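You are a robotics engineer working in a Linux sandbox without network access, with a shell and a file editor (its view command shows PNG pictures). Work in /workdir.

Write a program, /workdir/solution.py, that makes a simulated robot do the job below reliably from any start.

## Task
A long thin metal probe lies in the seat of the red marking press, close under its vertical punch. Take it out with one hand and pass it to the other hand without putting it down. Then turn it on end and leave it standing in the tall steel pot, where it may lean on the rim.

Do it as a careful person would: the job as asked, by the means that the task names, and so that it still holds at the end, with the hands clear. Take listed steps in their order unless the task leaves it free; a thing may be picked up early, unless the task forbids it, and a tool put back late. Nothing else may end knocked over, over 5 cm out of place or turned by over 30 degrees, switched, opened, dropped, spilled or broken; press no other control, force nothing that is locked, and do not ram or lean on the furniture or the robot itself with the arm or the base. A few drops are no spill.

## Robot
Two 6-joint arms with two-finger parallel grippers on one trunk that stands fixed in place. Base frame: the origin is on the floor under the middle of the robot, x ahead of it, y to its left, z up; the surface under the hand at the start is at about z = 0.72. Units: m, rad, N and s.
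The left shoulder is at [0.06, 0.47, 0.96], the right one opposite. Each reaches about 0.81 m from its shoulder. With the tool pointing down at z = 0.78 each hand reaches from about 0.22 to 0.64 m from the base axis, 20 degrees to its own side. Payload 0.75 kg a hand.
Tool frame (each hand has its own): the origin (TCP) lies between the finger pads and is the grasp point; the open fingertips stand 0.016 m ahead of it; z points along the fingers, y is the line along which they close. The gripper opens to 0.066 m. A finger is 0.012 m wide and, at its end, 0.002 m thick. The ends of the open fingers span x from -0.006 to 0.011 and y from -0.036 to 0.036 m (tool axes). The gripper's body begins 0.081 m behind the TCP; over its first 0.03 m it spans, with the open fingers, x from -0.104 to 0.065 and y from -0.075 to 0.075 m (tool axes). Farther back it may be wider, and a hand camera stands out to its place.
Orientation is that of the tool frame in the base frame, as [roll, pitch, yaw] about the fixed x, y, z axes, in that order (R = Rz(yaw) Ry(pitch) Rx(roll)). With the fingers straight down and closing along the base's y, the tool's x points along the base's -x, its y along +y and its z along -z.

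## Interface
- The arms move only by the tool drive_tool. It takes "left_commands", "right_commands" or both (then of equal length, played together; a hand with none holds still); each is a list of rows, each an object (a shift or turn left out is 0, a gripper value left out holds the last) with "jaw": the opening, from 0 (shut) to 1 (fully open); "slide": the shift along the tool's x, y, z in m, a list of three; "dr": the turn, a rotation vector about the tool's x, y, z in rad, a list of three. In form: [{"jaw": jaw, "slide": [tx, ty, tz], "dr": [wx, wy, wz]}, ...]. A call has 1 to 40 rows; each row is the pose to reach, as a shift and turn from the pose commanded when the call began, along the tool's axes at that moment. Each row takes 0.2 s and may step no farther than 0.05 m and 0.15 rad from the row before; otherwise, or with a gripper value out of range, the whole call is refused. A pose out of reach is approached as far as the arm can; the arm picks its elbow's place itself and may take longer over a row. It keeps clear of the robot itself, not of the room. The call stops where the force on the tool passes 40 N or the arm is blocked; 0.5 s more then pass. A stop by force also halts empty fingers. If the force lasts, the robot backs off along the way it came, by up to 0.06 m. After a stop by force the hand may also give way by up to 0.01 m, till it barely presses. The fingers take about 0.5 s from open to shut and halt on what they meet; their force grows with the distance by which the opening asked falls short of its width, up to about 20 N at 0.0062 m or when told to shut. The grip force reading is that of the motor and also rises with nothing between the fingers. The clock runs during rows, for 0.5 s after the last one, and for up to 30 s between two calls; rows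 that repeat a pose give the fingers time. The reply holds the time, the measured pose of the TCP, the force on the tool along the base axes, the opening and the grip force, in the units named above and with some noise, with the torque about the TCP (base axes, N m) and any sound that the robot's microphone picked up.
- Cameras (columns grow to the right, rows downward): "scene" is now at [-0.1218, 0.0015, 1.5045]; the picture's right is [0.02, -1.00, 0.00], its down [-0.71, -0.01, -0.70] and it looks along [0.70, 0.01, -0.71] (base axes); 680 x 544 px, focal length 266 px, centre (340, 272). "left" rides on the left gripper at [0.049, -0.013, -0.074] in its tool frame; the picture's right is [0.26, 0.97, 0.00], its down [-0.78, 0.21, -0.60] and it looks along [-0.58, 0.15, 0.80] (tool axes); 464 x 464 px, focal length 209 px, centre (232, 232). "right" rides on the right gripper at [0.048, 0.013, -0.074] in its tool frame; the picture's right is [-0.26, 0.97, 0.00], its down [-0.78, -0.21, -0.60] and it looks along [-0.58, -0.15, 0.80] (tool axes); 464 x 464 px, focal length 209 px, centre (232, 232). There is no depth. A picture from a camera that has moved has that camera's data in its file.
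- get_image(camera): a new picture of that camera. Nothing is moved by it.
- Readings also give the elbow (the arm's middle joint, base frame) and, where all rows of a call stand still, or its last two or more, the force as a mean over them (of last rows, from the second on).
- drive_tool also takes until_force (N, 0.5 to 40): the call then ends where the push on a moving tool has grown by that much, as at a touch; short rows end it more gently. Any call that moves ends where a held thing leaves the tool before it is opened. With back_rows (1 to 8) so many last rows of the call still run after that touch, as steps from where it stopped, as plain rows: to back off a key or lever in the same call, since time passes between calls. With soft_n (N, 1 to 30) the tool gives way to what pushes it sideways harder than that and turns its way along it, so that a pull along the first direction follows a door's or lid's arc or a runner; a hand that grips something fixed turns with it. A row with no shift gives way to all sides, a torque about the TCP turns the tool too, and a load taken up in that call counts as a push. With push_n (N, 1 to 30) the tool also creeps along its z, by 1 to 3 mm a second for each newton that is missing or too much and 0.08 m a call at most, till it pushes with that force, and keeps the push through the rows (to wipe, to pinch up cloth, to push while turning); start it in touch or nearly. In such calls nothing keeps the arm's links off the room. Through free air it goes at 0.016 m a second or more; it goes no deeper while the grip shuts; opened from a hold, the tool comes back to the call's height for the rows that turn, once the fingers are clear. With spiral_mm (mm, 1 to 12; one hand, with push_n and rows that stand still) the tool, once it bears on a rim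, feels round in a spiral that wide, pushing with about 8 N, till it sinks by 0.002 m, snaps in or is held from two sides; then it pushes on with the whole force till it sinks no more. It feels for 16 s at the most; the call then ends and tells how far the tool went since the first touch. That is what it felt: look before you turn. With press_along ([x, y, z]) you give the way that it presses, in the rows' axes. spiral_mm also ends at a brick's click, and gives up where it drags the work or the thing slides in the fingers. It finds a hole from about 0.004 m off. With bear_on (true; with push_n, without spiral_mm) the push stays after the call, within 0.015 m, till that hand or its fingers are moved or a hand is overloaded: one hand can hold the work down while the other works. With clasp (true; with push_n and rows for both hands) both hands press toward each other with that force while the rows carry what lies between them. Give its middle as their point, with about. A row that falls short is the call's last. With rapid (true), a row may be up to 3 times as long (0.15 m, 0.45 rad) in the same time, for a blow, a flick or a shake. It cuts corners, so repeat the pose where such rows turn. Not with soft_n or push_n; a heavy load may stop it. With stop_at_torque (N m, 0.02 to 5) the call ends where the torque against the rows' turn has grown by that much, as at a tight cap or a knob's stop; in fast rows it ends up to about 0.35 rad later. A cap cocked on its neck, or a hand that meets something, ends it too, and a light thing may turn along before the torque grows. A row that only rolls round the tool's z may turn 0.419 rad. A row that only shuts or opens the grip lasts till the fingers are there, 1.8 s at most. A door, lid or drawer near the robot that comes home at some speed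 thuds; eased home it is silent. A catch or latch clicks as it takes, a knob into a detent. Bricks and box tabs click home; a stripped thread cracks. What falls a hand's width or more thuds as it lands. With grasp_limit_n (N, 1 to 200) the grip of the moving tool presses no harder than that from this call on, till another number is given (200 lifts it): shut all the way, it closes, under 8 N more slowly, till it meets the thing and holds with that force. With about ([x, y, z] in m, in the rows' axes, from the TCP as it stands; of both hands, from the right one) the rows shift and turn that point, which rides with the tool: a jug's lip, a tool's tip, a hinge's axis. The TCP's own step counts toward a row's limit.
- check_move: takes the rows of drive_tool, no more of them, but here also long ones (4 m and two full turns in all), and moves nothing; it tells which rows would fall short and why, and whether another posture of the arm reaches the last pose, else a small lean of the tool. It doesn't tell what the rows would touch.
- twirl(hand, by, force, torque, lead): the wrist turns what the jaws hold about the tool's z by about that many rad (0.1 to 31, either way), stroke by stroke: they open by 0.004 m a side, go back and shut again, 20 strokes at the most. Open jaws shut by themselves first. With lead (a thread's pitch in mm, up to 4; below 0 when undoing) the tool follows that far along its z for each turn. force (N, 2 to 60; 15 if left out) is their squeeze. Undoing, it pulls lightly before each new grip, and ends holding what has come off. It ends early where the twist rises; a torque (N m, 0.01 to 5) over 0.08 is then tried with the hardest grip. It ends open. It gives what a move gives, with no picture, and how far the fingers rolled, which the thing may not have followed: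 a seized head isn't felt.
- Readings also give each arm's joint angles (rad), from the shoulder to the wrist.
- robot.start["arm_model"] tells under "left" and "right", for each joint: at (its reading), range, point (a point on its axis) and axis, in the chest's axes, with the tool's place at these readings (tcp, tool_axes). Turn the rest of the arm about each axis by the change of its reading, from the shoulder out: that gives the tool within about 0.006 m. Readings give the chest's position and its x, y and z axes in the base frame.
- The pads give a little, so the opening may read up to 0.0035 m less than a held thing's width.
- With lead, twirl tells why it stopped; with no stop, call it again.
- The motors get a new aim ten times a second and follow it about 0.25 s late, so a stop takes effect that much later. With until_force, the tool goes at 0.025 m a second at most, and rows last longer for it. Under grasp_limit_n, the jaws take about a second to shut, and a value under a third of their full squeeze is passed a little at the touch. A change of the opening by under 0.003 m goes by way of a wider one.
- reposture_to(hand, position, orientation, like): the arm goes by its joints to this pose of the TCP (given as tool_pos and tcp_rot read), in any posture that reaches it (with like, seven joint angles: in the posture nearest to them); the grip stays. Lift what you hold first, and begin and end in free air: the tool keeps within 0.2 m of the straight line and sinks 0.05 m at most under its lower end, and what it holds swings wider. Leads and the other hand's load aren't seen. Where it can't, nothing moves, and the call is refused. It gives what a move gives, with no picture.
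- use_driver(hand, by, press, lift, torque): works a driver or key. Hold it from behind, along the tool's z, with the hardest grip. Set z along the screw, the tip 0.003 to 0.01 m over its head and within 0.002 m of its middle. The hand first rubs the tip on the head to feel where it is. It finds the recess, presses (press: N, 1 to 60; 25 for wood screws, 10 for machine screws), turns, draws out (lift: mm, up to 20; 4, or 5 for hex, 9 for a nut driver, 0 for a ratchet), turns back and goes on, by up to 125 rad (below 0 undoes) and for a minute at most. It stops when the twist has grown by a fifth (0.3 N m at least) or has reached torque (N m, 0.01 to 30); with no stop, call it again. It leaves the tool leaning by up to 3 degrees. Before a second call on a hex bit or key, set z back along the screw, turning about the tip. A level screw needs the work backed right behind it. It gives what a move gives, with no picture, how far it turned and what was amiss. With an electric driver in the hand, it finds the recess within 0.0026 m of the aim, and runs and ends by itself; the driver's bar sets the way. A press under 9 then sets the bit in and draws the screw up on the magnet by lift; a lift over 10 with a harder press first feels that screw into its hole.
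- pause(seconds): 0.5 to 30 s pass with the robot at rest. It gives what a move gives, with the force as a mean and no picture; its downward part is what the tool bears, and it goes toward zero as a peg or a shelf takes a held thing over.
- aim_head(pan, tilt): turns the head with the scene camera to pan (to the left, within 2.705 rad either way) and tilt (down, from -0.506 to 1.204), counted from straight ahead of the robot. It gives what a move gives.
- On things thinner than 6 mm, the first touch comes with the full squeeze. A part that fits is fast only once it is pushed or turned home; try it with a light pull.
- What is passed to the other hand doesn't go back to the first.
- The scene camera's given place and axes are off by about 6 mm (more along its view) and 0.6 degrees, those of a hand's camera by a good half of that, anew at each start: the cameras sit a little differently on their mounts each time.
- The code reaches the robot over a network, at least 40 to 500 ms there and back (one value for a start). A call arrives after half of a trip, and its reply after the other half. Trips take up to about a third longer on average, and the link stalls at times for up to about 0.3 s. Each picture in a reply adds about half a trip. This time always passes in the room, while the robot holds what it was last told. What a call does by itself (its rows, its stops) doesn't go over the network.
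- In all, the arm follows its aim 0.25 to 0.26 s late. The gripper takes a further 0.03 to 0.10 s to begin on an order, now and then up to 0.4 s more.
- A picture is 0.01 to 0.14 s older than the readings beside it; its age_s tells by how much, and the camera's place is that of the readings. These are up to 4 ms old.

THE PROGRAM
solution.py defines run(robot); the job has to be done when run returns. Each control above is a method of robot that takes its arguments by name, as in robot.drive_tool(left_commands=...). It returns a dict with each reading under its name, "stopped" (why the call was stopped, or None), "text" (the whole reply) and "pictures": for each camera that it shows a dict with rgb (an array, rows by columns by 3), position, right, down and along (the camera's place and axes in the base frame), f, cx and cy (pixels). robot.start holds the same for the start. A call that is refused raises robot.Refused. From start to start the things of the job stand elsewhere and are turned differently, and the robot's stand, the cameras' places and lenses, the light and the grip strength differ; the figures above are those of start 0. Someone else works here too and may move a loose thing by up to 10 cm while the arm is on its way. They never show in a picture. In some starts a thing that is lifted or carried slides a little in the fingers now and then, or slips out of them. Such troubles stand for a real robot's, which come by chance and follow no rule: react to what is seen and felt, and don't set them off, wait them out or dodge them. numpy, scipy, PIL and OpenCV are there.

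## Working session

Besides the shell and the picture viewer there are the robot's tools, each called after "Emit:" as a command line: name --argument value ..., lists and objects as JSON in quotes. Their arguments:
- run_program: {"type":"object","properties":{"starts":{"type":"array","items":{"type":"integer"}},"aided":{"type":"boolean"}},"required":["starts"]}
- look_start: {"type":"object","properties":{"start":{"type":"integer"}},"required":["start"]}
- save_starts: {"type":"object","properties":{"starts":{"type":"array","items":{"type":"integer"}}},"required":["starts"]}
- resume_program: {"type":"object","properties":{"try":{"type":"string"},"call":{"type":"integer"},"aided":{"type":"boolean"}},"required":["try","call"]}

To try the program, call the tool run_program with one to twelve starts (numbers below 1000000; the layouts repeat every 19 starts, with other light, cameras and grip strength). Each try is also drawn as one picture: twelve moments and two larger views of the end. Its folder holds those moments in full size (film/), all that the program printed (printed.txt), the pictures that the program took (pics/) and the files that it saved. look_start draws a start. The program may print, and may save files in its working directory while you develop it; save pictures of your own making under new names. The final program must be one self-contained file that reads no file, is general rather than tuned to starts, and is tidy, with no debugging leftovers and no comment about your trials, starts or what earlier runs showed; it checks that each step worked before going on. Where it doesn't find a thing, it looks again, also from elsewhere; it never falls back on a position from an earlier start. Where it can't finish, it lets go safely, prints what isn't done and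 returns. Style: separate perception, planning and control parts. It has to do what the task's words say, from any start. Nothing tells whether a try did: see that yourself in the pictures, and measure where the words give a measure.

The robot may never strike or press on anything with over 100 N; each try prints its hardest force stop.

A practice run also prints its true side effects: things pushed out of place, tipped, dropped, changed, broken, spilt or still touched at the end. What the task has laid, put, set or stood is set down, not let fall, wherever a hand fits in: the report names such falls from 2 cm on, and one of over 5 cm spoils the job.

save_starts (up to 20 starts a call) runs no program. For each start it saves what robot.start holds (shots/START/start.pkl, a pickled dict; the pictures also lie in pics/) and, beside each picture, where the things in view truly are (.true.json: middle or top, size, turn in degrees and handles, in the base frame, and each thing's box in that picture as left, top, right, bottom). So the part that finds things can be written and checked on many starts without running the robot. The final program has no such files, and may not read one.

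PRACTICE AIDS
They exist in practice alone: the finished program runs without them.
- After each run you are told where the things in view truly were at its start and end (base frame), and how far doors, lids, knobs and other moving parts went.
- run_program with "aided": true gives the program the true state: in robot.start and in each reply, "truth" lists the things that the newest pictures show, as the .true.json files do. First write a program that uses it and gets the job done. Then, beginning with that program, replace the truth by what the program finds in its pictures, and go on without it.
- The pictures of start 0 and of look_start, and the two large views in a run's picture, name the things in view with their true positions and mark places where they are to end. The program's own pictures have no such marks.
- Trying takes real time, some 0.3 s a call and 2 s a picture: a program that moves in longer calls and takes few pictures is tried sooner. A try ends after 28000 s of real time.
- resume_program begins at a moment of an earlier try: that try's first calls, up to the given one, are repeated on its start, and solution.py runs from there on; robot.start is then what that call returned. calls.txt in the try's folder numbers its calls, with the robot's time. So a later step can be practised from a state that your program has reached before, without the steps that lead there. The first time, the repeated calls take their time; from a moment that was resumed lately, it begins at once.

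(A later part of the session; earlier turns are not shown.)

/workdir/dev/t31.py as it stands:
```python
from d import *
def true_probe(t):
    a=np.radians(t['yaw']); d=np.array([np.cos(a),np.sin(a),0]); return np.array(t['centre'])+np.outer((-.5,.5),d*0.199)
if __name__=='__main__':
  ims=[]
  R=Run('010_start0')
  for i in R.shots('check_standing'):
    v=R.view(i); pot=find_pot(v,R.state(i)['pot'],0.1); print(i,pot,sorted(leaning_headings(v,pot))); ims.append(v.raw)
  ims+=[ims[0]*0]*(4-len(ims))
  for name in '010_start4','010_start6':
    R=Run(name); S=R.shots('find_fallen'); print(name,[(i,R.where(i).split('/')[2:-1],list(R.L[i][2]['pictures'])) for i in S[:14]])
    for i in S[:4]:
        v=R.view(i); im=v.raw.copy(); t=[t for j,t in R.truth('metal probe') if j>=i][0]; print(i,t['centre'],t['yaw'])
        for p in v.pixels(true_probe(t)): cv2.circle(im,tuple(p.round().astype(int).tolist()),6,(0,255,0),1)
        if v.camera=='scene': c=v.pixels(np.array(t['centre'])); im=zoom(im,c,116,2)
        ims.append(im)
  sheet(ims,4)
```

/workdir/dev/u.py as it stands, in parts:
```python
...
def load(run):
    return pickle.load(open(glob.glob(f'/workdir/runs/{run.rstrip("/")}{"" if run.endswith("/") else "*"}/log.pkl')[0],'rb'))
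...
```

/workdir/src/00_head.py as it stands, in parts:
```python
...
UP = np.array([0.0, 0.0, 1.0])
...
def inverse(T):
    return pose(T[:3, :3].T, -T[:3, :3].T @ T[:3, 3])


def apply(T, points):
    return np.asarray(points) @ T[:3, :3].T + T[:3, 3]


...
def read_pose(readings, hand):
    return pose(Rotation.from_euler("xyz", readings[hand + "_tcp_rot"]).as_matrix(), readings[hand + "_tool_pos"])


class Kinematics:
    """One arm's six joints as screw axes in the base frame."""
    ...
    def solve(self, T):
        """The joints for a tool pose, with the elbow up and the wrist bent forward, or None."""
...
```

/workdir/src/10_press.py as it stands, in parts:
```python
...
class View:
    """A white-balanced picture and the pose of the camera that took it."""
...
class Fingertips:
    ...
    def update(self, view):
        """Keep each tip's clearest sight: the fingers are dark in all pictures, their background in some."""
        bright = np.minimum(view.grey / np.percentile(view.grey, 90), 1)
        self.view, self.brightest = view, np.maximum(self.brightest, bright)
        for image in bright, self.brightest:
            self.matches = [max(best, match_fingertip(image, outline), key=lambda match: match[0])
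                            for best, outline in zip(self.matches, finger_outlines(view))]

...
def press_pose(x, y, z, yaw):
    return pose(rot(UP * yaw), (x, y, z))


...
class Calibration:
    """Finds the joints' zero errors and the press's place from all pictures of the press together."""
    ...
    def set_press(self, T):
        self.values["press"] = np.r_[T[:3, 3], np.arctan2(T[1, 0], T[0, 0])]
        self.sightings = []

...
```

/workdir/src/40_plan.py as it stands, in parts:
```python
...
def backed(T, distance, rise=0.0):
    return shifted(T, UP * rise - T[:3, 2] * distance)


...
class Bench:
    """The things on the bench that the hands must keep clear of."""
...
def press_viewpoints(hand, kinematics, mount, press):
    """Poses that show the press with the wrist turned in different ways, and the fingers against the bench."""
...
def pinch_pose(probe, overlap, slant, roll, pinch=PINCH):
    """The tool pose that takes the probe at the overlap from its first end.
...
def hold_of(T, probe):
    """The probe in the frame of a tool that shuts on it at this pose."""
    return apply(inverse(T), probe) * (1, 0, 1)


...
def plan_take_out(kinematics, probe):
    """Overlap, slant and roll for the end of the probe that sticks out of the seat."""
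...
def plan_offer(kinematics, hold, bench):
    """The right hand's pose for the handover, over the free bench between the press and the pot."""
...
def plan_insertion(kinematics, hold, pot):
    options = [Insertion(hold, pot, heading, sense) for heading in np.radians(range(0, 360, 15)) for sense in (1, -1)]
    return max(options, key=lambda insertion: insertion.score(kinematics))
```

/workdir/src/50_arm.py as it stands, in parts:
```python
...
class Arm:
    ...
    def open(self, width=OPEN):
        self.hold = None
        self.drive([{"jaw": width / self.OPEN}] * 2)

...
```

```bash
cd /workdir && cat src/00_head.py src/20_pot.py dev/logger.py dev/d.py dev/u.py
```

```text
"""Take the probe out of the marking press, pass it from hand to hand, and stand it in the pot."""
import copy
import itertools

import cv2
import numpy as np
from scipy import ndimage
from scipy.optimize import least_squares
from scipy.spatial.transform import Rotation

BENCH_Z = 0.72
UP = np.array([0.0, 0.0, 1.0])


# ======================================================================================
# Geometry
# ======================================================================================

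def unit(v):
    v = np.asarray(v, float)
    return v / np.linalg.norm(v, axis=-1, keepdims=True)


def rot(vector):
    return cv2.Rodrigues(np.asarray(vector, float))[0]


def rotvec(R):
    return Rotation.from_matrix(R).as_rotvec()


def pose(R=np.eye(3), p=(0, 0, 0)):
    T = np.eye(4)
    T[:3, :3], T[:3, 3] = R, p
    return T


def inverse(T):
    return pose(T[:3, :3].T, -T[:3, :3].T @ T[:3, 3])


def apply(T, points):
    return np.asarray(points) @ T[:3, :3].T + T[:3, 3]


def shifted(T, shift):
    return pose(T[:3, :3], T[:3, 3] + shift)


def step_pose(step):
    """The pose given by a rotation vector and a shift."""
    return pose(rot(step[:3]), step[3:])


def pose_step(T):
    return np.r_[rotvec(T[:3, :3]), T[:3, 3]]


def frame(z, x_hint):
    z = unit(z)
    x = unit(np.asarray(x_hint) - z * np.dot(x_hint, z))
    return np.column_stack([x, np.cross(z, x), z])


def angle_about(axis, a, b):
    """The turn about the axis that takes direction a toward direction b."""
    return np.arctan2(axis @ np.cross(a, b), a @ b - (a @ axis) * (b @ axis))


def between(A, B, shift, turn):
    """Poses on the straight way from A to B, in steps of at most this shift and turn."""
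    way, arc = B[:3, 3] - A[:3, 3], rotvec(B[:3, :3] @ A[:3, :3].T)
    count = int(max(np.linalg.norm(way) / shift, np.linalg.norm(arc) / turn)) + 1
    return [pose(rot(arc * t) @ A[:3, :3], A[:3, 3] + way * t) for t in np.arange(1, count + 1) / count]


def read_pose(readings, hand):
    return pose(Rotation.from_euler("xyz", readings[hand + "_tcp_rot"]).as_matrix(), readings[hand + "_tool_pos"])


class Kinematics:
    """One arm's six joints as screw axes in the base frame."""

    JOINTS = [0, 1, 3, 4, 5, 6]

    def __init__(self, start, hand):
        model = {key: np.array(value) for key, value in start["arm_model"][hand].items()}
        chest = pose(np.array(start["chest axes"]).T, start["chest position"])
        self.at, self.range = model["at"][self.JOINTS], model["range"][self.JOINTS]
        self.points = apply(chest, model["point"][self.JOINTS])
        self.axes = unit(model["axis"][self.JOINTS] @ chest[:3, :3].T)
        self.tool = chest @ pose(rot(rotvec(model["tool_axes"].T)), model["tcp"])
        self.shoulder = self.points[1]

    def forward(self, q):
        T = np.eye(4)
        for axis, point, turn in zip(self.axes, self.points, q - self.at):
            R = rot(axis * turn)
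            T = T @ pose(R, point - R @ point)
        return T @ self.tool

    def solve(self, T):
        """The joints for a tool pose, with the elbow up and the wrist bent forward, or None."""
        axes = self.axes
        upper, fore = self.points[2] - self.shoulder, self.points[4] - self.points[2]
        wrist = apply(T @ inverse(self.tool), self.points[4]) - self.shoulder
        cosine = (wrist @ wrist - upper @ upper - fore @ fore) / (
            2 * np.linalg.norm(upper) * np.linalg.norm(fore))
        if abs(cosine) > 1:
            return None
        waist = angle_about(axes[0], upper + fore, wrist)
        elbow = np.arccos(cosine) - angle_about(axes[2], upper, fore)
        lift = angle_about(axes[1], upper + rot(axes[2] * elbow) @ fore, rot(-axes[0] * waist) @ wrist)
        arm = rot(axes[0] * waist) @ rot(axes[1] * lift) @ rot(axes[2] * elbow)
        hand = arm.T @ T[:3, :3] @ self.tool[:3, :3].T
        pointing = hand @ axes[5]
        along = np.sign(axes[3] @ fore) * np.sign(axes[5] @ self.tool[:3, 2])
        bend = np.arccos(np.clip(along * axes[3] @ pointing, -1, 1)) - self.at[4]
        roll = angle_about(axes[3], rot(axes[4] * bend) @ axes[5], pointing)
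        twist = angle_about(axes[5], axes[4], (rot(axes[3] * roll) @ rot(axes[4] * bend)).T @ hand @ axes[4])
        q = self.at + [waist, lift, elbow, roll, bend, twist]
        return (q + np.pi) % (2 * np.pi) - np.pi

    def margin(self, q):
        """How far (rad) the joints are from their limits, a straight elbow and a straight wrist."""
        if q is None:
            return -1.0
        return min(np.min(q - self.range[:, 0]), np.min(self.range[:, 1] - q), q[2] - 0.3, q[4] - 0.25)

    def ease(self, poses):
        """The least margin at any of these tool poses."""
        return min(self.margin(self.solve(T)) for T in poses)

    def path(self, start, end):
        """Joint angles on the straight way from start to end, one set for each row of a move."""
        poses = [self.forward(q) for q in np.linspace(start, end, 9)]
        steps = 8 * np.array([pose_step(inverse(A) @ B) for A, B in zip(poses, poses[1:])])
        turn, shift = (np.linalg.norm(part, axis=1).max() for part in (steps[:, :3], steps[:, 3:]))
        count = int(max(turn / 0.11, shift / 0.03, np.abs(end - start).max() / 0.15)) + 1
        return list(np.linspace(start, end, count + 1)[1:])


# ---- The pot

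POT_HEIGHT, POT_DEPTH, MOUTH_RADIUS = 0.110, 0.103, 0.0295


def level_grid(middle, reach, step):
    """Points of a level square about the middle, rows along y and columns along x."""
    ticks = np.arange(-reach, reach + step / 2, step)
    return middle + np.stack(np.meshgrid(ticks, ticks, [0.0]), -1)[:, :, 0]


def level_spokes(count):
    angles = np.linspace(0, 2 * np.pi, count, endpoint=False)
    return np.column_stack([np.cos(angles), np.sin(angles), 0 * angles])


def shade_at(view, points):
    """The logarithm of the brightness at these points, and which of them are in sight."""
    pixels = view.pixels(points)
    return np.log(sample(view.grey, pixels) + 25), view.shows(pixels) & (sample(view.hidden, pixels) == 0)


def fit_mouth(view, middle):
    """The middle of the round dark mouth near this point, and the share of its edge that is seen."""
    spokes, pixel = level_spokes(72), np.linalg.norm(middle - view.eye) / view.f
    radius, span = MOUTH_RADIUS, max(0.0015, pixel)
    for reach in (0.006, 0.003):
        radii = radius + np.arange(-reach, reach, 0.00025)
        (inner, _), (outer, seen) = (shade_at(view, middle + (radii[:, None] + side) * spokes[:, None])
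                                     for side in (-span, span))
        rise, seen = outer - inner, seen.all(1)
        good = seen & (rise.max(1) > 0.15)
        if good.sum() < 36:
            return middle, 0.0
        edge = (middle + radii[rise.argmax(1), None] * spokes)[good, :2]
        fit = least_squares(lambda c: np.linalg.norm(edge - c[:2], axis=1) - c[2], np.r_[middle[:2], radius],
                            loss="cauchy", f_scale=span / 2)
        middle, radius = np.r_[fit.x[:2], middle[2]], fit.x[2]
    on_circle = np.sum(np.abs(fit.fun) < 0.75 * span) / max(seen.sum(), 48)
    return middle, on_circle * (abs(radius - MOUTH_RADIUS) < 0.0035)


def find_pot(view, around, reach):
    """The middle of the pot's mouth within reach of a point, or None."""
    step = 0.002
    grid = level_grid(np.r_[around[:2], BENCH_Z + POT_HEIGHT], reach + 0.04, step)
    shade, seen = shade_at(view, grid)
    shade = np.where(seen, cv2.GaussianBlur(shade, (0, 0), 0.7), np.nan)
    spokes, contrast = level_spokes(32), np.zeros(shade.shape)
    for spoke in spokes[:, 1::-1] / step:
        inner, outer = (np.roll(shade, -np.round(spoke * radius).astype(int), (0, 1))
                        for radius in (MOUTH_RADIUS - 0.005, MOUTH_RADIUS + 0.004))
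        contrast += np.nan_to_num(np.tanh((outer - inner) / 0.4)) / len(spokes)
    best, found = 2.5 if view.camera == "scene" else 1.9, None
    for peak in map(tuple, np.argwhere((contrast == ndimage.maximum_filter(contrast, 15)) & (contrast > 0.5))):
        middle, roundness = fit_mouth(view, grid[peak])
        distance = np.where(np.isnan(shade), np.inf, np.linalg.norm(grid - middle, axis=-1))
        inside, outside = shade[distance < 0.025], shade[(distance > 0.034) & (distance < 0.045)]
        if roundness > 0.6 and len(inside) and len(outside):
            darkness = np.percentile(outside, 30) - np.percentile(inside, 85)
            score = contrast[peak] + roundness + np.clip(darkness, 0, 1)
            if score > best:
                best, found = score, middle
    return found




# ---- development only
import pickle as _pickle, copy as _copy
_run = run
_JOB = []
_init = Job.__init__
def _init2(s, robot):
    _init(s, robot); _JOB.append(s)
Job.__init__ = _init2
import traceback as _tb
def _state():
    if not _JOB: return None
    j = _JOB[0]
    return _copy.deepcopy(dict(values=j.calibration.values, pot=j.bench.pot, lh=j.left.hold, rh=j.right.hold,
        where=[f.name for f in _tb.extract_stack() if f.name in vars(Job) or f.name in vars(Arm)]))
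class _Logged:
    def __init__(s, robot):
        s._r = robot; s.start = robot.start; s.Refused = robot.Refused; s.log = [('start', {}, robot.start)]
    def __getattr__(s, name):
        f = getattr(s._r, name)
        def call(**kw):
            st = _state()
            r = f(**kw); r['_state'] = st; s.log.append((name, kw, r))
            if r.get('stopped'): print('   [stopped]', len(s.log)-1, r.get('time'), r['stopped'])
            return r
        return call
def run(robot):
    L = _Logged(robot)
    try:
        _run(L)
    finally:
        _pickle.dump(L.log, open('log.pkl', 'wb'))
# views and states of a logged run
import sys,pickle,os
exec(''.join(open('/workdir/src/'+f).read() for f in sorted(os.listdir('/workdir/src')) if f[:2] in ('00','10','20','30','40')))
from u import *
np.set_printoptions(linewidth=220,suppress=True,precision=3)
class Run:
    def __init__(s,run):
        s.L=L=load(run+'/'); st=L[0][2]; s.name=run
        s.K={h:Kinematics(st,h) for h in('left','right')}
        s.M={h:inverse(read_pose(st,h))@View(h,st['pictures'][h]).pose for h in s.K}
    def cal(s,i):
        C=Calibration(s.K,s.M); C.values=s.L[min(i,len(s.L)-1)][2]['_state']['values']; return C
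    def read(s,i):
        while 'left_tool_pos' not in s.L[i][2]: i-=1
        return s.L[i][2]
    def state(s,i): return s.L[min(i,len(s.L)-1)][2]['_state']
    def where(s,i): return '/'.join(w for w in s.state(i)['where'] if w not in('run','advance','drive','follow','__init__'))
    def joints(s,i,h): return np.array(s.read(i)[h+'_joint angles'])[Kinematics.JOINTS]
    def tool(s,i,h,j=None): return s.cal(j or i+1).corrected(h,s.joints(i,h),read_pose(s.read(i),h))
    def view(s,i,j=None):
        (c,p),=s.L[i][2]['pictures'].items()
        v=View(c,p,None if c=='scene' else s.joints(i,c),c=='scene' or s.read(i)[c+'_grip_width']>0.06)
        v.pose=s.cal(j or i+1).camera_pose(v); v.i=i; v.raw=p['rgb']; v.truth={t['name']:t for t in s.L[i][2].get('truth',[])}
        return v
    def shots(s,key=''): return [i for i,(n,k,r) in enumerate(s.L) if n=='get_image' and key in s.where(i)]
    def truth(s,name):
        return [(i,t) for i,(n,k,r) in enumerate(s.L) for t in r.get('truth',[]) if t['name']==name]
def runs(*pre): return [Run(d) for d in sorted(os.listdir('/workdir/runs'),key=lambda d:(d[:3],int(d.split('start')[1].split('_')[0]))) if d[:3] in pre]
import pickle,numpy as np,cv2,glob,json
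def load(run):
    return pickle.load(open(glob.glob(f'/workdir/runs/{run.rstrip("/")}{"" if run.endswith("/") else "*"}/log.pkl')[0],'rb'))
def pics(log,cam=None):
    out=[]
    for i,(n,kw,r) in enumerate(log):
        for c,p in (r.get('pictures') or {}).items():
            if cam in (None,c): out.append((i,c,p,r))
    return out
def proj(p,X):
    X=np.atleast_2d(X)-p['position']
    z=X@p['along']
    return np.stack([p['cx']+p['f']*(X@p['right'])/z,p['cy']+p['f']*(X@p['down'])/z],-1)
def sheet(ims,cols,name='/workdir/dev/v.png'):
    h=max(i.shape[0] for i in ims); w=max(i.shape[1] for i in ims)
    ims=[np.pad(i,((0,h-i.shape[0]),(0,w-i.shape[1]),(0,0))) for i in ims]
    ims+=[ims[0]*0]*((-len(ims))%cols)
    cv2.imwrite(name,np.vstack([np.hstack(ims[i:i+cols]) for i in range(0,len(ims),cols)])[:,:,::-1])
def zoom(im,c,r,k,gamma=1.0):
    x,y=int(c[0]),int(c[1]); im=np.pad(im,((r,r),(r,r),(0,0)))
    s=cv2.resize(im[y:y+2*r,x:x+2*r],None,fx=k,fy=k,interpolation=cv2.INTER_CUBIC)
    return (255*(s/255.)**gamma).astype(np.uint8)
```

```bash
cd /workdir && cat src/10_press.py; cat dev/t33.py dev/t16.py dev/t44.py dev/t45.py
```

```text
# ======================================================================================
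# Perception
# ======================================================================================

class View:
    """A white-balanced picture and the pose of the camera that took it."""

    def __init__(self, camera, picture, joints=None, fingers_open=True):
        self.camera, self.joints = camera, joints
        rgb = picture["rgb"].astype(np.float32)
        grey = rgb.mean(2)
        neutral = (rgb.max(2) < 250) & (np.ptp(rgb, axis=2) < 0.3 * grey)
        neutral &= grey >= np.percentile(grey[neutral], 70)
        cast = np.median(rgb[neutral], axis=0)
        self.rgb = rgb * (cast.mean() / cast)
        self.grey = self.rgb.mean(2)
        self.f = picture["f"]
        self.centre = np.array([picture["cx"], picture["cy"]]) - 0.5
        axes = np.column_stack([picture["right"], picture["down"], picture["along"]])
        self.read_pose = self.pose = pose(rot(rotvec(axes)), picture["position"])
        self.hidden = grown(filled(grey.shape, finger_outlines(self) if fingers_open else []), 9)

    @property
    def eye(self):
        return self.pose[:3, 3]

    def pixels(self, points, T=None):
        """Project points of the base frame, or of a frame T given in the camera's."""
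        p = apply(inverse(self.pose) if T is None else T, points)
        return p[..., :2] / np.maximum(p[..., 2:], 1e-3) * self.f + self.centre

    def rays(self, pixels):
        p = (np.asarray(pixels, float) - self.centre) / self.f
        return unit(np.concatenate([p, np.ones_like(p[..., :1])], -1) @ self.pose[:3, :3].T)

    def at_height(self, pixels, z):
        rays = self.rays(pixels)
        return self.eye + rays * ((z - self.eye[2]) / rays[..., 2:])

    def shows(self, pixels, border=1):
        return np.all((pixels >= border) & (pixels <= np.array(self.grey.shape[::-1]) - 1 - border), -1)


def sample(image, pixels):
    """Interpolated image values at an array of pixels of any shape."""
    flat = np.asarray(pixels, np.float32).reshape(-1, 2)
    padded = np.pad(flat, ((0, -len(flat) % 1024), (0, 0))).reshape(-1, 1024, 2)
    values = cv2.remap(image, padded, None, cv2.INTER_LINEAR, borderMode=cv2.BORDER_REPLICATE)
    return values.reshape(-1, *image.shape[2:])[:len(flat)].reshape(*np.shape(pixels)[:-1], *image.shape[2:])


def filled(shape, polygons):
    mask = np.zeros(shape, np.uint8)
    for polygon in polygons:
        cv2.fillPoly(mask, [np.clip(polygon * 16, -1e5, 1e5).round().astype(np.int32)], 1, shift=4)
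    return mask


def grown(mask, pixels):
    return cv2.dilate(mask, cv2.getStructuringElement(cv2.MORPH_ELLIPSE, (2 * pixels + 1,) * 2))


# ---- The hand's own fingers

# Outlines of the open fingers in the right hand's picture; the left hand's picture is its mirror
# image. The second point of each is the tip's upper corner, whose place in the tool frame follows.
FINGER_OUTLINES = np.array([
    [(112, 237), (164, 207.5), (172.7, 224), (161, 283), (110, 464), (0, 464), (0, 290)],
    [(361, 178), (302, 173), (303, 193.7), (331, 246), (440, 415), (464, 405), (464, 185)]])
FINGER_CORNERS = np.array([(0.0076, -0.0335, 0.016), (0.0076, 0.0335, 0.016)])


def finger_outlines(view):
    if view.camera == "scene":
        return []
    return FINGER_OUTLINES if view.camera == "right" else FINGER_OUTLINES * (-1, 1) + (2 * view.centre[0], 0)


def match_fingertip(bright, outline):
    """The contrast of the dark tip's three edges where they fit best, and its corner's pixel there."""
    ticks = np.arange(-18, 18.1, 0.5)
    moves = np.stack(np.meshgrid(ticks, ticks), -1).reshape(-1, 1, 2)
    contrasts = []
    for start, end in outline[[1, 0]], outline[[1, 2]], outline[[2, 3]]:
        along = unit(end - start)
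        out = np.array([along[1], -along[0]])
        out *= np.sign(out @ (start - outline[:4].mean(0)))
        points = moves + start + np.outer(np.arange(2, min(np.linalg.norm(end - start), 24) - 1, 1.5), along)
        contrasts.append((sample(bright, points + out) - sample(bright, points - out)).mean(1))
    contrast = np.cbrt(np.prod(np.maximum(contrasts, 0), axis=0))
    return contrast.max(), outline[1] + moves[contrast.argmax(), 0]


class Fingertips:
    """Where a hand's camera sees its open fingertips, which tells how it sits on its mount."""

    def __init__(self):
        self.brightest, self.matches, self.view = 0, [(0.0, None)] * 2, None

    @property
    def found(self):
        return all(contrast > 0.15 for contrast, _ in self.matches)

    def update(self, view):
        """Keep each tip's clearest sight: the fingers are dark in all pictures, their background in some."""
        bright = np.minimum(view.grey / np.percentile(view.grey, 90), 1)
        self.view, self.brightest = view, np.maximum(self.brightest, bright)
        for image in bright, self.brightest:
            self.matches = [max(best, match_fingertip(image, outline), key=lambda match: match[0])
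                            for best, outline in zip(self.matches, finger_outlines(view))]

    def misfit(self, mount):
        corners = FINGER_CORNERS * (1, 1 if self.view.camera == "right" else -1, 1)
        return (self.view.pixels(corners, inverse(mount)) - [pixel for _, pixel in self.matches]).ravel()


# ---- The press

class Block:
    """A box with rounded edges."""

    def __init__(self, low, high, radius=0.0):
        self.low, self.high, self.radius = np.array(low), np.array(high), radius
        self.corners = np.array(list(itertools.product(*zip(self.low + radius, self.high - radius))))

    def outline(self, view, T):
        """The straight pieces of the block's outline, as pairs of points on the block."""
        eye = inverse(T)[:3, 3]
        order = cv2.convexHull(view.pixels(self.corners, T).astype(np.float32), returnPoints=False)[:, 0]
        ends = np.stack([self.corners[order], self.corners[np.roll(order, -1)]], 1)
        normals = unit(np.cross(ends[:, 0] - eye, ends[:, 1] - eye))
        normals *= np.sign(np.sum(normals * (ends[:, 0] - self.corners.mean(0)), 1))[:, None]
        return ends + self.radius * normals[:, None]

    def polygon(self, view, T):
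        return view.pixels(self.outline(view, T).reshape(-1, 3), T)

    def distance(self, points):
        return np.linalg.norm(points - np.clip(points, self.low, self.high), axis=-1)


# The press's frame: origin in the seat under the punch, x to its back, y along the seat, z up.
SEAT_HEIGHT = 0.042
RED_BLOCKS = [Block((-0.043, -0.069, -SEAT_HEIGHT), (0.110, 0.069, -0.019), 0.003),   # foot
              Block((0.047, -0.0215, -0.030), (0.105, 0.0215, 0.156), 0.010),         # column
              Block((-0.020, -0.0217, 0.095), (0.070, 0.0217, 0.156), 0.008)]         # head
STEEL_BLOCKS = [Block((-0.014, -0.050, -0.019), (0.014, 0.050, 0.006)),               # seat
                Block((-0.009, -0.009, 0.050), (0.009, 0.009, 0.215)),                # ram
                Block((0.011, -0.042, 0.114), (0.039, -0.020, 0.142))]                # lever's hub
LEVER = Block((-0.025, -0.046, 0.140), (0.035, -0.022, 0.360))


def press_pose(x, y, z, yaw):
    return pose(rot(UP * yaw), (x, y, z))


def red_mask(view):
    rgb = cv2.GaussianBlur(view.rgb, (0, 0), 0.7)
    red, other = rgb[..., 0], rgb[..., 1:].max(2)
    return ((red - other) / (red + other + 6) > 0.21).astype(np.uint8)


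def match_press(view, red, T, reach):
    """Slide the press's shape over the red mask: the overlap (1 at best) and the pose so turned."""
    pad = reach + 4
    shape = (red.shape[0] + 2 * pad, red.shape[1] + 2 * pad)
    body = filled(shape, [b.polygon(view, T) + pad for b in RED_BLOCKS])
    steel = filled(shape, [b.polygon(view, T) + pad for b in STEEL_BLOCKS])
    weight = (body * (1 - steel) - (grown(body, 4) - body).astype(np.float32))[reach:-reach, reach:-reach]
    x, y, w, h = cv2.boundingRect((weight != 0).astype(np.uint8))
    if (weight > 0).sum() < 100:
        return 0.0, T
    around = np.pad(red, pad).astype(np.float32)[y:y + h + 2 * reach, x:x + w + 2 * reach]
    _, score, _, place = cv2.minMaxLoc(cv2.matchTemplate(around, weight[y:y + h, x:x + w], cv2.TM_CCORR))
    middle = np.array([x + w / 2, y + h / 2]) - 4
    before, after = view.rays([middle, middle + place - reach]) @ view.pose[:3, :3]
    return score / (weight > 0).sum(), pose(rot(np.cross(before, after))) @ T


def search_press(view):
    """The pose of the red patch that is most like the press, standing on the bench, or None."""
    red = red_mask(view)
    _, _, stats, middles = cv2.connectedComponentsWithStats(grown(red, 2))
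    best, found = 0.55, None
    for area, middle in zip(stats[1:, cv2.CC_STAT_AREA], middles[1:]):
        if area < 200 or view.rays(middle)[2] > -0.2:
            continue
        spot = view.at_height(middle, BENCH_Z + 0.08)
        for yaw in np.radians(np.arange(-180, 180, 10)):
            guess = press_pose(*spot[:2], BENCH_Z + SEAT_HEIGHT, yaw) @ pose(p=(-0.04, 0, 0))
            score, T = match_press(view, red, inverse(view.pose) @ guess, 14)
            if score > best:
                place = view.at_height(view.pixels(np.zeros(3), T), guess[2, 3])
                best, found = score, press_pose(*place, yaw)
    return found


def press_edges(view, red, T, reach):
    """Points of the press's outline, where each is seen, the outline's normals, and how many were tried."""
    blocks = RED_BLOCKS + STEEL_BLOCKS
    covers = [grown(filled(red.shape, [b.polygon(view, T)]), 2) for b in blocks]
    points, normals = [], []
    for index, block in enumerate(RED_BLOCKS):
        hidden = np.max([view.hidden] + covers[:index] + covers[index + 1:], axis=0)
        middle = view.pixels(block.corners, T).mean(0)
        for ends in block.outline(view, T):
            a, b = view.pixels(ends, T)
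            count = min(int(np.linalg.norm(b - a) / 2) + 1, 100)
            along = ends[0] + np.outer((np.arange(count) + 0.5) / count, ends[1] - ends[0])
            pixels = view.pixels(along, T)
            along = along[view.shows(pixels, 4) & (sample(hidden, pixels) == 0)]
            normal = unit([b[1] - a[1], a[0] - b[0] + 1e-9])
            points += list(along)
            normals += [normal * np.sign(normal @ (a - middle))] * len(along)
    if not points:
        return np.zeros((0, 3)), np.zeros((0, 2)), np.zeros((0, 2)), 1
    points, normals = np.array(points), np.array(normals)
    steps = np.arange(-reach - 3, reach + 3.1, 0.5)
    lines = view.pixels(points, T)[:, None] + steps[:, None] * normals[:, None]
    is_red = sample(red.astype(np.float32), lines) > 0.5
    runs = np.lib.stride_tricks.sliding_window_view(is_red, 9, axis=1)
    border = runs[..., :4].all(-1) & ~runs[..., 4:].any(-1)
    first = np.argmin(np.where(border, np.abs(steps[3:-5]), np.inf), axis=1)
    colours = sample(view.rgb, lines)[np.arange(len(points))[:, None], first[:, None] + np.arange(9)]
    change = colours[:, -1] - colours[:, 0]
    outside = np.einsum("ijk,ik->ij", colours - colours[:, :1], change) / (np.sum(change ** 2, 1)[:, None] + 1e-6)
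    offsets = steps[first + 8] + 0.25 - 0.5 * np.clip(outside, 0, 1).sum(1)
    seen = view.pixels(points, T) + offsets[:, None] * normals
    hit = border.any(1)
    return points[hit], seen[hit], normals[hit], len(points)


def fit_press(view, guess):
    """The press's pose in the camera's frame and its covariance, from its outline, or None."""
    red = red_mask(view)
    expected = inverse(view.pose) @ guess
    sight = unit(apply(expected, (0.03, 0, 0.04)))
    _, start = max((match_press(view, red, pose(rot(sight * roll)) @ expected, 60)
                    for roll in np.radians([-8, -4, 0, 4, 8])), key=lambda match: match[0])
    step = np.zeros(6)
    for reach in (10, 8, 6, 4, 3, 2):
        points, seen, normals, tried = press_edges(view, red, step_pose(step) @ start, reach)
        if len(points) < 25:
            return None

        def misfit(step):
            gaps = np.sum((view.pixels(points, step_pose(step) @ start) - seen) * normals, 1)
            return np.r_[gaps, step[:3] / 0.1, step[3:] / 0.03]

        fit = least_squares(misfit, step, loss="cauchy", f_scale=max(0.7, reach / 4), x_scale=[1] * 3 + [0.2] * 3)
        step = fit.x
    if np.sum(np.abs(fit.fun[:-6]) < 1.0) < 0.55 * tried:
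        return None
    return step_pose(step) @ start, 2.0 ** 2 * np.linalg.inv(fit.jac.T @ fit.jac)


# ---- Self-calibration

class Calibration:
    """Finds the joints' zero errors and the press's place from all pictures of the press together."""

    JOINT_SPREAD = np.radians([1.5, 1.0, 1.0, 4.0, 2.5, 2.5])
    CAMERA_SPREAD = np.r_[np.radians([0.4] * 3), 0.003, 0.003, 0.004]
    POSTURE_SPREAD = np.r_[np.radians([0.45] * 3), [0.002] * 3]

    def __init__(self, kinematics, mounts):
        self.kinematics, self.mounts = kinematics, mounts
        self.values = {"press": np.array([0, 0, BENCH_Z + SEAT_HEIGHT, 0]), "scene": np.zeros(6),
                       "left": np.zeros(12), "right": np.zeros(12)}
        self.fingertips = {hand: Fingertips() for hand in kinematics}
        self.sightings = []

    @property
    def press(self):
        return press_pose(*self.values["press"])

    def set_press(self, T):
        self.values["press"] = np.r_[T[:3, 3], np.arctan2(T[1, 0], T[0, 0])]
        self.sightings = []

    def offsets(self, hand):
        return self.values[hand][6:]

    def mount(self, hand):
        return self.mounts[hand] @ step_pose(self.values[hand][:6])

    def corrected(self, hand, joints, read):
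        """The true pose of something that rides on the hand, from the pose that is read."""
        forward = self.kinematics[hand].forward
        return forward(joints + self.offsets(hand)) @ inverse(forward(joints)) @ read

    def camera_pose(self, view):
        T = view.read_pose @ step_pose(self.values[view.camera][:6])
        return T if view.camera == "scene" else self.corrected(view.camera, view.joints, T)

    def placed(self, view):
        view.pose = self.camera_pose(view)
        return view

    def add(self, view, T, covariance):
        spread = self.POSTURE_SPREAD * (0.3 if view.camera == "scene" else 1)
        weight = np.linalg.cholesky(np.linalg.inv(covariance + np.diag(spread ** 2))).T
        self.sightings.append((view, T, weight))
        self.solve()

    def solve(self):
        cuts = np.cumsum([len(v) for v in self.values.values()])[:-1]

        def misfit(x):
            self.values = dict(zip(self.values, np.split(x, cuts)))
            terms = [weight @ pose_step(inverse(self.camera_pose(view)) @ self.press @ inverse(T))
                     for view, T, weight in self.sightings]
            terms += [[(self.values["press"][2] - BENCH_Z - SEAT_HEIGHT) / 0.002],
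                      self.values["scene"] / (1.5 * self.CAMERA_SPREAD)]
            for hand in self.kinematics:
                terms += [self.values[hand][:6] / self.CAMERA_SPREAD, self.offsets(hand) / self.JOINT_SPREAD]
            terms += [tips.misfit(self.mount(hand)) / 0.7 for hand, tips in self.fingertips.items() if tips.found]
            return np.concatenate(terms)

        misfit(least_squares(misfit, np.concatenate(list(self.values.values())), loss="soft_l1", f_scale=2.0,
                             x_scale="jac", ftol=1e-5).x)


from d import *
for R in runs(*sys.argv[1:]):
    S=R.shots('check_standing'); 
    if not S: continue
    out=[]; o,tw,cl=set(),set(),set()
    for k,i in enumerate(S[:7]):
        if k==5: o,tw,cl=set(),set(),set()
        v=R.view(i); pot=find_pot(v,R.state(i)['pot'],0.05)
        if pot is None: out.append('-'); continue
        s,c=leaning_headings(v,pot); tw|=o&s; o|=s; cl|=c
        out.append(f'{len(s)},{len(c)},{len(tw)},{len(tw&cl)}')
    print(R.name.ljust(12),' | '.join(out))
from d import *
# offline check of the plans on all layouts
for k in range(19):
    st=pickle.load(open(f'/workdir/shots/{k}/start.pkl','rb')); tr={t['name']:t for t in json.load(open(f'/workdir/shots/{k}/pics/000_scene.true.json'))['things']}
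    for c in ('left','right'): tr.update({t['name']:t for t in json.load(open(f'/workdir/shots/{k}/pics/000_{c}.true.json'))['things']})
    K={h:Kinematics(st,h) for h in('left','right')}; M={h:inverse(read_pose(st,h))@View(h,st['pictures'][h]).pose for h in K}
    W=press_pose(*tr['metal probe']['centre'],np.radians(tr['metal probe']['yaw']+90)); pot=np.array(tr['steel pot']['centre'])+UP*0.055
    C=Calibration(K,M); C.set_press(W); B=Bench(C); B.pot=pot
    out=[]; cur={}
    def go(h,T,hold=None):
        r=plan_route(K[h],cur[h],T,hold,B); qs=[K[h].solve(x) for x in [cur[h]]+r]; P=[K[h].forward(q) for a,b in zip(qs,qs[1:]) for q in K[h].path(a,b)]
        sh=HAND_POINTS if hold is None else np.vstack([HAND_POINTS,hold])
        out.append(f'{h[0]}{len(r)}/{B.clearance(P,hold)*100:.0f}/{min(apply(x,sh)[:,2].min() for x in P)*100:.0f}'); cur[h]=T
    for h in K: cur[h]=rest_pose(K[h])
    for T in press_viewpoints('right',K['right'],M['right'],W): go('right',T)
    pr=apply(W,[[0,-.0995,0],[0,.0995,0]]); g=plan_take_out(K['right'],pr); T=pinch_pose(pr,*g); go('right',backed(T,.1,.08)); hold=hold_of(T,pr)
    cur['right']=shifted(T,-0.14*W[:3,0]-0.015*W[:3,1]+0.157*UP); out.append('|')
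    O=plan_offer(K,hold,B); go('right',O,hold); D=plan_lay_down(K['right'],hold,B); out.append(f'lay{apply(D,hold).mean(0)[2]:.3f}/{K["right"].ease([D]):.2f}')
    pr=apply(O,hold)[::-1]; cur['left']=pinch_pose(pr,.035,.3,-.3); hold=hold_of(cur['left'],pr); D=plan_lay_down(K['left'],hold,B); out.append(f'lay{apply(D,hold).mean(0)[2]:.3f}/{K["left"].ease([D]):.2f}')
    I=plan_insertion(K['left'],hold,pot); cur['left']=I.away; B.pot_in_use=True; out.append('|')
    for sw in (-.9,0,.9,.45,-.45):
        T=pointing_pose(K['left'],pot+UP*.02,.21,sw,(0.8,0.6,0.4),B)
        if T is None: out.append('None')
        else: go('left',T)
    go('left',rest_pose(K['left']))
    print(k,*out)
from t31 import *
rows=[]
for R in runs(*sys.argv[1:]):
    if R.name=='014_start29': continue
    for i,(nm,kw,r) in enumerate(R.L):
        for h in 'left','right':
            if h+'_commands' in kw: rows.append((np.linalg.norm(r[h+'_force']),R.name,i,h,R.where(i),R.joints(i,h)[2],R.joints(i,h)[4]))
rows.sort(reverse=True)
for x in rows[:22]: print(f'{x[0]:.0f}',*x[1:5],f'elbow {x[5]:.2f} wrist {x[6]:.2f}')
A=np.array([(x[0],x[5]) for x in rows])
for lo,hi in (0,0.5),(0.5,0.65),(0.65,0.8),(0.8,1),(1,1.3),(1.3,3):
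    m=(A[:,1]>=lo)&(A[:,1]<hi); print(lo,hi,m.sum(),A[m,0].max().round() if m.any() else '', sorted({(x[3],x[4].split('/')[0]+'/'+x[4].split('/')[1]) for x in rows if lo<=x[5]<hi}) if hi<=0.8 else '')
from t31 import *
def jac(K,q):
    T=K.forward(q); J=[]
    for k in range(6):
        d=np.zeros(6); d[k]=1e-5; B=K.forward(q+d); J.append(np.r_[B[:3,3]-T[:3,3],rotvec(B[:3,:3]@T[:3,:3].T)]/1e-5)
    return np.array(J).T
if __name__=='__main__':
  for R in runs(*sys.argv[1:]):
    out=[]
    for h in 'left','right':
        tau=np.array([jac(R.K[h],R.joints(i,h)).T@np.r_[r[h+'_force'],r[h+'_moment']] for i,(nm,kw,r) in enumerate(R.L) if h+'_commands' in kw and 'swing' in R.where(i)])
        out.append(str(np.percentile(np.abs(tau),75,axis=0).round(2)))
    # predicted peak along the commanded rows
    peaks=[]
    for h in 'left','right':
        tau=np.array([jac(R.K[h],R.joints(i,h)).T@np.r_[r[h+'_force'],r[h+'_moment']] for i,(nm,kw,r) in enumerate(R.L) if h+'_commands' in kw and 'swing' in R.where(i)])
        fr=np.percentile(np.abs(tau),75,axis=0)
        for i,(nm,kw,r) in enumerate(R.L):
            if h+'_commands' in kw and 'slide' in kw[h+'_commands'][0] and i<110:
                A=read_pose(R.read(i-1),h); Q=[R.K[h].solve(A)]+[R.K[h].solve(A@step_pose(np.r_[x.get('dr',(0,0,0)),x['slide']])) for x in kw[h+'_commands']]
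                if any(q is None for q in Q): continue
                f=[np.linalg.norm(np.linalg.solve(jac(R.K[h],b).T,fr*np.sign((b-a).round(3)))[:3]) for a,b in zip(Q,Q[1:])]
                peaks.append((round(max(f)),i,h[0],R.where(i).split('/')[0],bool(r['stopped'])))
    print(R.name.ljust(12),*out,*sorted(peaks,reverse=True)[:3])
```

```bash
cd /workdir && cat dev/drop.py dev/sc.py dev/sc2.py dev/t39.py dev/t43.py dev/t31.py; ls; ls tries 2>/dev/null | tail -30
```

```text
# ---- development only: staged troubles
import os as _os
_SCEN = {}
def _stage(robot):
    k = int(abs(robot.start['left_tool_pos'][0] * 1e4) + abs(robot.start['right_tool_pos'][1] * 1e4))
    return SCENARIOS[k % len(SCENARIOS)]
_follow = Arm.follow
def _follow2(arm, path, **o):
    job = _JOB[0]
    if 's' not in _SCEN:
        _SCEN['s'] = _stage(job.link.robot); _SCEN['n'] = 0; print('STAGED', _SCEN['s'])
    hand, where, count, share = _SCEN['s']
    names = [f.name for f in _tb.extract_stack()]
    if hand == 'pot':
        if where in names and _SCEN['n'] == 0:
            _SCEN['n'] = 1; job.bench.pot = job.bench.pot + 0.1 * np.array([np.cos(share), np.sin(share), 0])
    elif arm.hand == hand and arm.hold is not None and where in names:
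        _SCEN['n'] += 1
        if _SCEN['n'] == count:
            cut = max(1, int(len(path) * share))
            _follow(arm, path[:cut], **o)
            arm.link.call('drive_tool', **{hand + '_commands': [{'jaw': 0.12}] * 4 + [{'jaw': 0.0}] * 3})
            return _follow(arm, path[cut:] or path[-1:], **o)
    return _follow(arm, path, **o)
Arm.follow = _follow2
SCENARIOS = [('right','offer',1,0.3),('right','offer',1,1.0),('left','bring_over_pot',1,0.1),('left','bring_over_pot',1,0.6),('left','bring_over_pot',2,0.9),('right','take_out',3,0.5)]
SCENARIOS = [('pot','offer',0,0.0),('pot','offer',0,1.57),('pot','offer',0,3.14),('pot','offer',0,4.7),('fail','put_in_pot',0,0),('fail','hand_over',0,0)]
def _failing(name):
    f = getattr(Job, name)
    def g(job):
        if _SCEN['s'][:2] == ('fail', name): raise Setback('staged failure')
        return f(job)
    setattr(Job, name, g)
_failing('put_in_pot'); _failing('hand_over')
from t31 import *
for R in runs('010','011'):
    S=[i for i in R.shots('find_fallen') if 'scene' not in R.L[i][2]['pictures']][:9]
    if not S: continue
    t=[t for j,t in R.truth('metal probe') if j>=S[0]][0]; tp=true_probe(t); al=unit(tp[1]-tp[0]); out=[]
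    for i in S:
        p=find_lying_probe(R.view(i),tp+0.015*al+(0.004,0.004,0))
        out.append('-' if p is None else str((np.r_[(p-tp).mean(0)@al,(p-tp)@np.cross(UP,al)]*1e3).round().astype(int)))
    print(R.name,*out)
from t31 import *
R=Run('014_start29'); e=R.cal(83).placed(View('scene',R.L[0][2]['pictures']['scene'])); v=R.view(83)
C=search_lying_probe(v,e,R.state(83)['pot'],0.45); print([c.ravel() for c in C])
im=v.raw.copy()
for c in C: cv2.line(im,*[tuple(p.round().astype(int).tolist()) for p in v.pixels(c)+(2,2)],(255,0,0),1)
c=v.pixels(np.array([0.6,0.15,0.72])); ims=[zoom(im,c,116,2),zoom(R.L[0][2]['pictures']['scene']['rgb'],e.pixels(np.array([0.6,0.15,0.72])),116,2)]
w=R.view(91); im=w.raw.copy()
for g in C:
    p=find_lying_probe(w,g); print(p)
    if p is not None:
        for q in w.pixels(p): cv2.circle(im,tuple(q.round().astype(int).tolist()),6,(0,255,0),1)
ims.append(im); sheet(ims,3)
for i in (90,92): print(R.L[i][2]['text'][:700])
from d import *
def true_probe(t):
    a=np.radians(t['yaw']); d=np.array([np.cos(a),np.sin(a),0]); return np.array(t['centre'])+np.outer((-.5,.5),d*0.199)
if __name__=='__main__':
  ims=[]
  R=Run('010_start0')
  for i in R.shots('check_standing'):
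    v=R.view(i); pot=find_pot(v,R.state(i)['pot'],0.1); print(i,pot,sorted(leaning_headings(v,pot))); ims.append(v.raw)
  ims+=[ims[0]*0]*(4-len(ims))
  for name in '010_start4','010_start6':
    R=Run(name); S=R.shots('find_fallen'); print(name,[(i,R.where(i).split('/')[2:-1],list(R.L[i][2]['pictures'])) for i in S[:14]])
    for i in S[:4]:
        v=R.view(i); im=v.raw.copy(); t=[t for j,t in R.truth('metal probe') if j>=i][0]; print(i,t['centre'],t['yaw'])
        for p in v.pixels(true_probe(t)): cv2.circle(im,tuple(p.round().astype(int).tolist()),6,(0,255,0),1)
        if v.camera=='scene': c=v.pixels(np.array(t['centre'])); im=zoom(im,c,116,2)
        ims.append(im)
  sheet(ims,4)
build.sh
dev
pics
runs
shots
solution.py
src
start0
```

```bash
cd /workdir/dev && python t44.py 014 009 008 2>&1 | tail -32; cat > t50.py <<'E'
from d import *
def layouts():
  for k in range(19):
    st=pickle.load(open(f'/workdir/shots/{k}/start.pkl','rb')); tr={t['name']:t for t in json.load(open(f'/workdir/shots/{k}/pics/000_scene.true.json'))['things']}
    for c in ('left','right'): tr.update({t['name']:t for t in json.load(open(f'/workdir/shots/{k}/pics/000_{c}.true.json'))['things']})
    K={h:Kinematics(st,h) for h in('left','right')}; M={h:inverse(read_pose(st,h))@View(h,st['pictures'][h]).pose for h in K}
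    W=press_pose(*tr['metal probe']['centre'],np.radians(tr['metal probe']['yaw']+90)); pot=np.array(tr['steel pot']['centre'])+UP*0.055
    C=Calibration(K,M); C.set_press(W); B=Bench(C); B.pot=pot
    yield k,K,M,W,pot,B
if __name__=='__main__':
  for k,K,M,W,pot,B in layouts():
    e=lambda h,T:'  - ' if T is None or K[h].solve(T) is None else f'{K[h].solve(T)[2]:.2f}'
    out=[W[:2,3].round(2),pot[:2].round(2)]
    for h in 'left','right': out+=[e(h,T) for T in press_viewpoints(h,K[h],M[h],W)]+['|']
    pr=apply(W,[[0,-.0995,0],[0,.0995,0]]); g=plan_take_out(K['right'],pr); T=pinch_pose(pr,*g)
    out+=[np.degrees(g[1:]).round(),e('right',backed(T,.1,.08)),e('right',backed(T,.08,.02)),e('right',T),'|']
    hold=hold_of(T,pr);O=plan_offer(K,hold,B); out+=[e('right',O)]
    pr=apply(O,hold)[::-1]; P=pinch_pose(pr,.035,.3,-.3); hold=hold_of(P,pr); out+=[e('left',P),'|']
    I=plan_insertion(K['left'],hold,pot); out+=[e('left',x) for x in (I.arrival,I.above,I.standing,I.away)]
    print(k,*out)
E
python t50.py
```

```text
34 009_start26 23 right take_out/travel/swing elbow 0.88 wrist 1.71
32 009_start23 22 right take_out/travel/swing elbow 0.69 wrist 1.83
32 008_start13 60 right take_out/settle elbow 1.03 wrist 0.78
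31 009_start25 16 right survey/calibrate/travel/swing elbow 0.62 wrist 1.78
31 009_start21 31 right take_out/settle elbow 1.04 wrist 0.81
30 009_start21 30 right take_out/glide elbow 1.02 wrist 0.82
30 008_start14 29 right take_out/glide elbow 1.02 wrist 0.89
30 014_start32 31 right take_out/settle elbow 1.05 wrist 0.86
30 009_start22 70 left check_standing/looks_at/travel/swing elbow 0.68 wrist 1.44
29 008_start10 9 left survey/calibrate/travel/swing elbow 0.96 wrist 1.35
29 009_start25 54 left put_in_pot/glide elbow 0.81 wrist 1.03
29 008_start13 74 right take_out/glide elbow 1.07 wrist 0.79
29 009_start26 22 right take_out/travel/swing elbow 0.68 wrist 1.86
29 009_start13 44 right take_out/settle elbow 1.07 wrist 0.79
29 008_start13 122 right take_out/glide elbow 1.07 wrist 0.80
28 008_start13 26 right take_out/glide elbow 1.07 wrist 0.80
28 008_start13 90 right take_out/glide elbow 1.07 wrist 0.80
28 009_start24 30 right take_out/settle elbow 0.99 wrist 1.29
28 009_start21 28 right take_out/glide elbow 1.02 wrist 0.79
28 014_start33 30 right take_out/glide elbow 1.10 wrist 0.82
28 008_start13 42 right take_out/glide elbow 1.07 wrist 0.80
28 008_start13 44 right take_out/settle elbow 1.06 wrist 0.80
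0 0.5 0  []
0.5 0.65 2 31.0 [('right', 'survey/calibrate')]
0.65 0.8 4 32.0 [('left', 'check_standing/looks_at'), ('right', 'take_out/travel')]
0.8 1 53 34.0 
1 1.3 397 32.0 
1.3 3 1094 26.0 
0 [ 0.63 -0.18] [0.48 0.1 ] 1.23 0.98 1.11 | 1.50 1.67 1.75 | [ 45. -10.] 1.13 1.17 1.05 | 1.51 1.66 | 1.56 1.44 1.49 1.42
1 [ 0.63 -0.38] [0.37 0.3 ] 1.31 1.11 1.21 | 1.94 1.91 1.99 | [ 50. -10.] 0.83 0.94 0.97 | 1.48 2.01 | 1.71 2.06 2.23 2.07
2 [ 0.68 -0.24] [0.42 0.14] 1.27 1.04 1.17 | 1.45 1.55 1.63 | [ 50. -30.] 1.32 1.32 1.09 | 1.38 1.74 | 1.59 1.52 1.66 1.52
3 [ 0.67 -0.22] [0.71 0.22] 1.26 1.04 1.16 | 0.56 1.63 1.71 | [45. -0.] 1.86 1.86 1.63 | 1.41 1.25 | 1.09 1.12 0.95 1.04
4 [ 0.58 -0.44] [0.34 0.17] 1.33 1.12 1.22 | 2.15 2.11 2.19 | [45. -5.] 0.83 0.96 1.09 | 1.70 2.05 | 1.91 1.89 2.03 1.89
5 [ 0.63 -0.38] [0.41 0.3 ] 1.32 1.11 1.21 | 1.94 1.91 1.99 | [ 50. -10.] 0.83 0.94 0.97 | 1.38 1.93 | 1.66 2.00 2.15 2.00
6 [ 0.67 -0.22] [0.7  0.21] 1.26 1.03 1.16 | 0.56 1.63 1.71 | [45. -0.] 1.86 1.86 1.63 | 1.41 1.26 | 1.15 1.19 1.04 1.12
7 [ 0.58 -0.38] [0.32 0.2 ] 1.30 1.09 1.20 | 2.09 2.09 2.17 | [45. -0.] 0.88 1.00 1.12 | 1.90 2.05 | 2.00 2.00 2.16 2.01
8 [ 0.68 -0.24] [0.48 0.22] 1.27 1.05 1.17 | 1.45 1.55 1.63 | [ 50. -30.] 1.32 1.32 1.09 | 1.40 1.62 | 1.63 1.55 1.67 1.55
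9 [ 0.68 -0.34] [0.38 0.17] 1.32 1.11 1.21 | 1.68 1.68 1.75 | [ 50. -30.] 1.20 1.22 1.05 | 1.55 1.80 | 1.79 1.75 1.90 1.76
10 [ 0.63 -0.18] [0.48 0.29] 1.22 0.97 1.10 | 1.50 1.67 1.75 | [ 45. -10.] 1.13 1.17 1.05 | 1.41 1.82 | 1.44 1.79 1.90 1.79
11 [ 0.68 -0.34] [0.44 0.12] 1.32 1.11 1.21 | 1.68 1.67 1.75 | [ 50. -30.] 1.20 1.22 1.04 | 1.36 1.67 | 1.50 1.41 1.53 1.40
12 [ 0.58 -0.34] [0.37 0.07] 1.28 1.05 1.17 | 2.02 2.06 2.14 | [45. -0.] 1.03 1.12 1.20 | 1.82 1.87 | 1.68 1.59 1.68 1.58
13 [ 0.68 -0.24] [0.43 0.2 ] 1.26 1.04 1.16 | 1.45 1.55 1.63 | [ 50. -30.] 1.32 1.32 1.09 | 1.36 1.72 | 1.83 1.78 1.89 1.77
14 [ 0.68 -0.24] [0.42 0.1 ] 1.26 1.04 1.16 | 1.45 1.55 1.63 | [ 50. -30.] 1.32 1.32 1.09 | 1.47 1.69 | 1.55 1.46 1.57 1.45
15 [ 0.63 -0.18] [0.33 0.16] 1.22 0.97 1.10 | 1.50 1.67 1.75 | [ 45. -10.] 1.13 1.17 1.05 | 1.61 2.01 | 1.92 1.90 2.04 1.90
16 [ 0.68 -0.34] [0.43 0.13] 1.31 1.10 1.20 | 1.68 1.68 1.76 | [ 50. -30.] 1.20 1.22 1.05 | 1.36 1.70 | 1.54 1.45 1.58 1.45
17 [ 0.68 -0.24] [0.38 0.16] 1.26 1.04 1.16 | 1.45 1.55 1.63 | [ 45. -35.] 1.37 1.35 1.11 | 1.51 1.86 | 1.76 1.72 1.86 1.72
18 [ 0.63 -0.18] [0.38 0.22] 1.22 0.97 1.11 | 1.50 1.67 1.75 | [ 45. -10.] 1.13 1.17 1.05 | 1.67 1.92 | 1.63 1.97 2.10 1.97
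```

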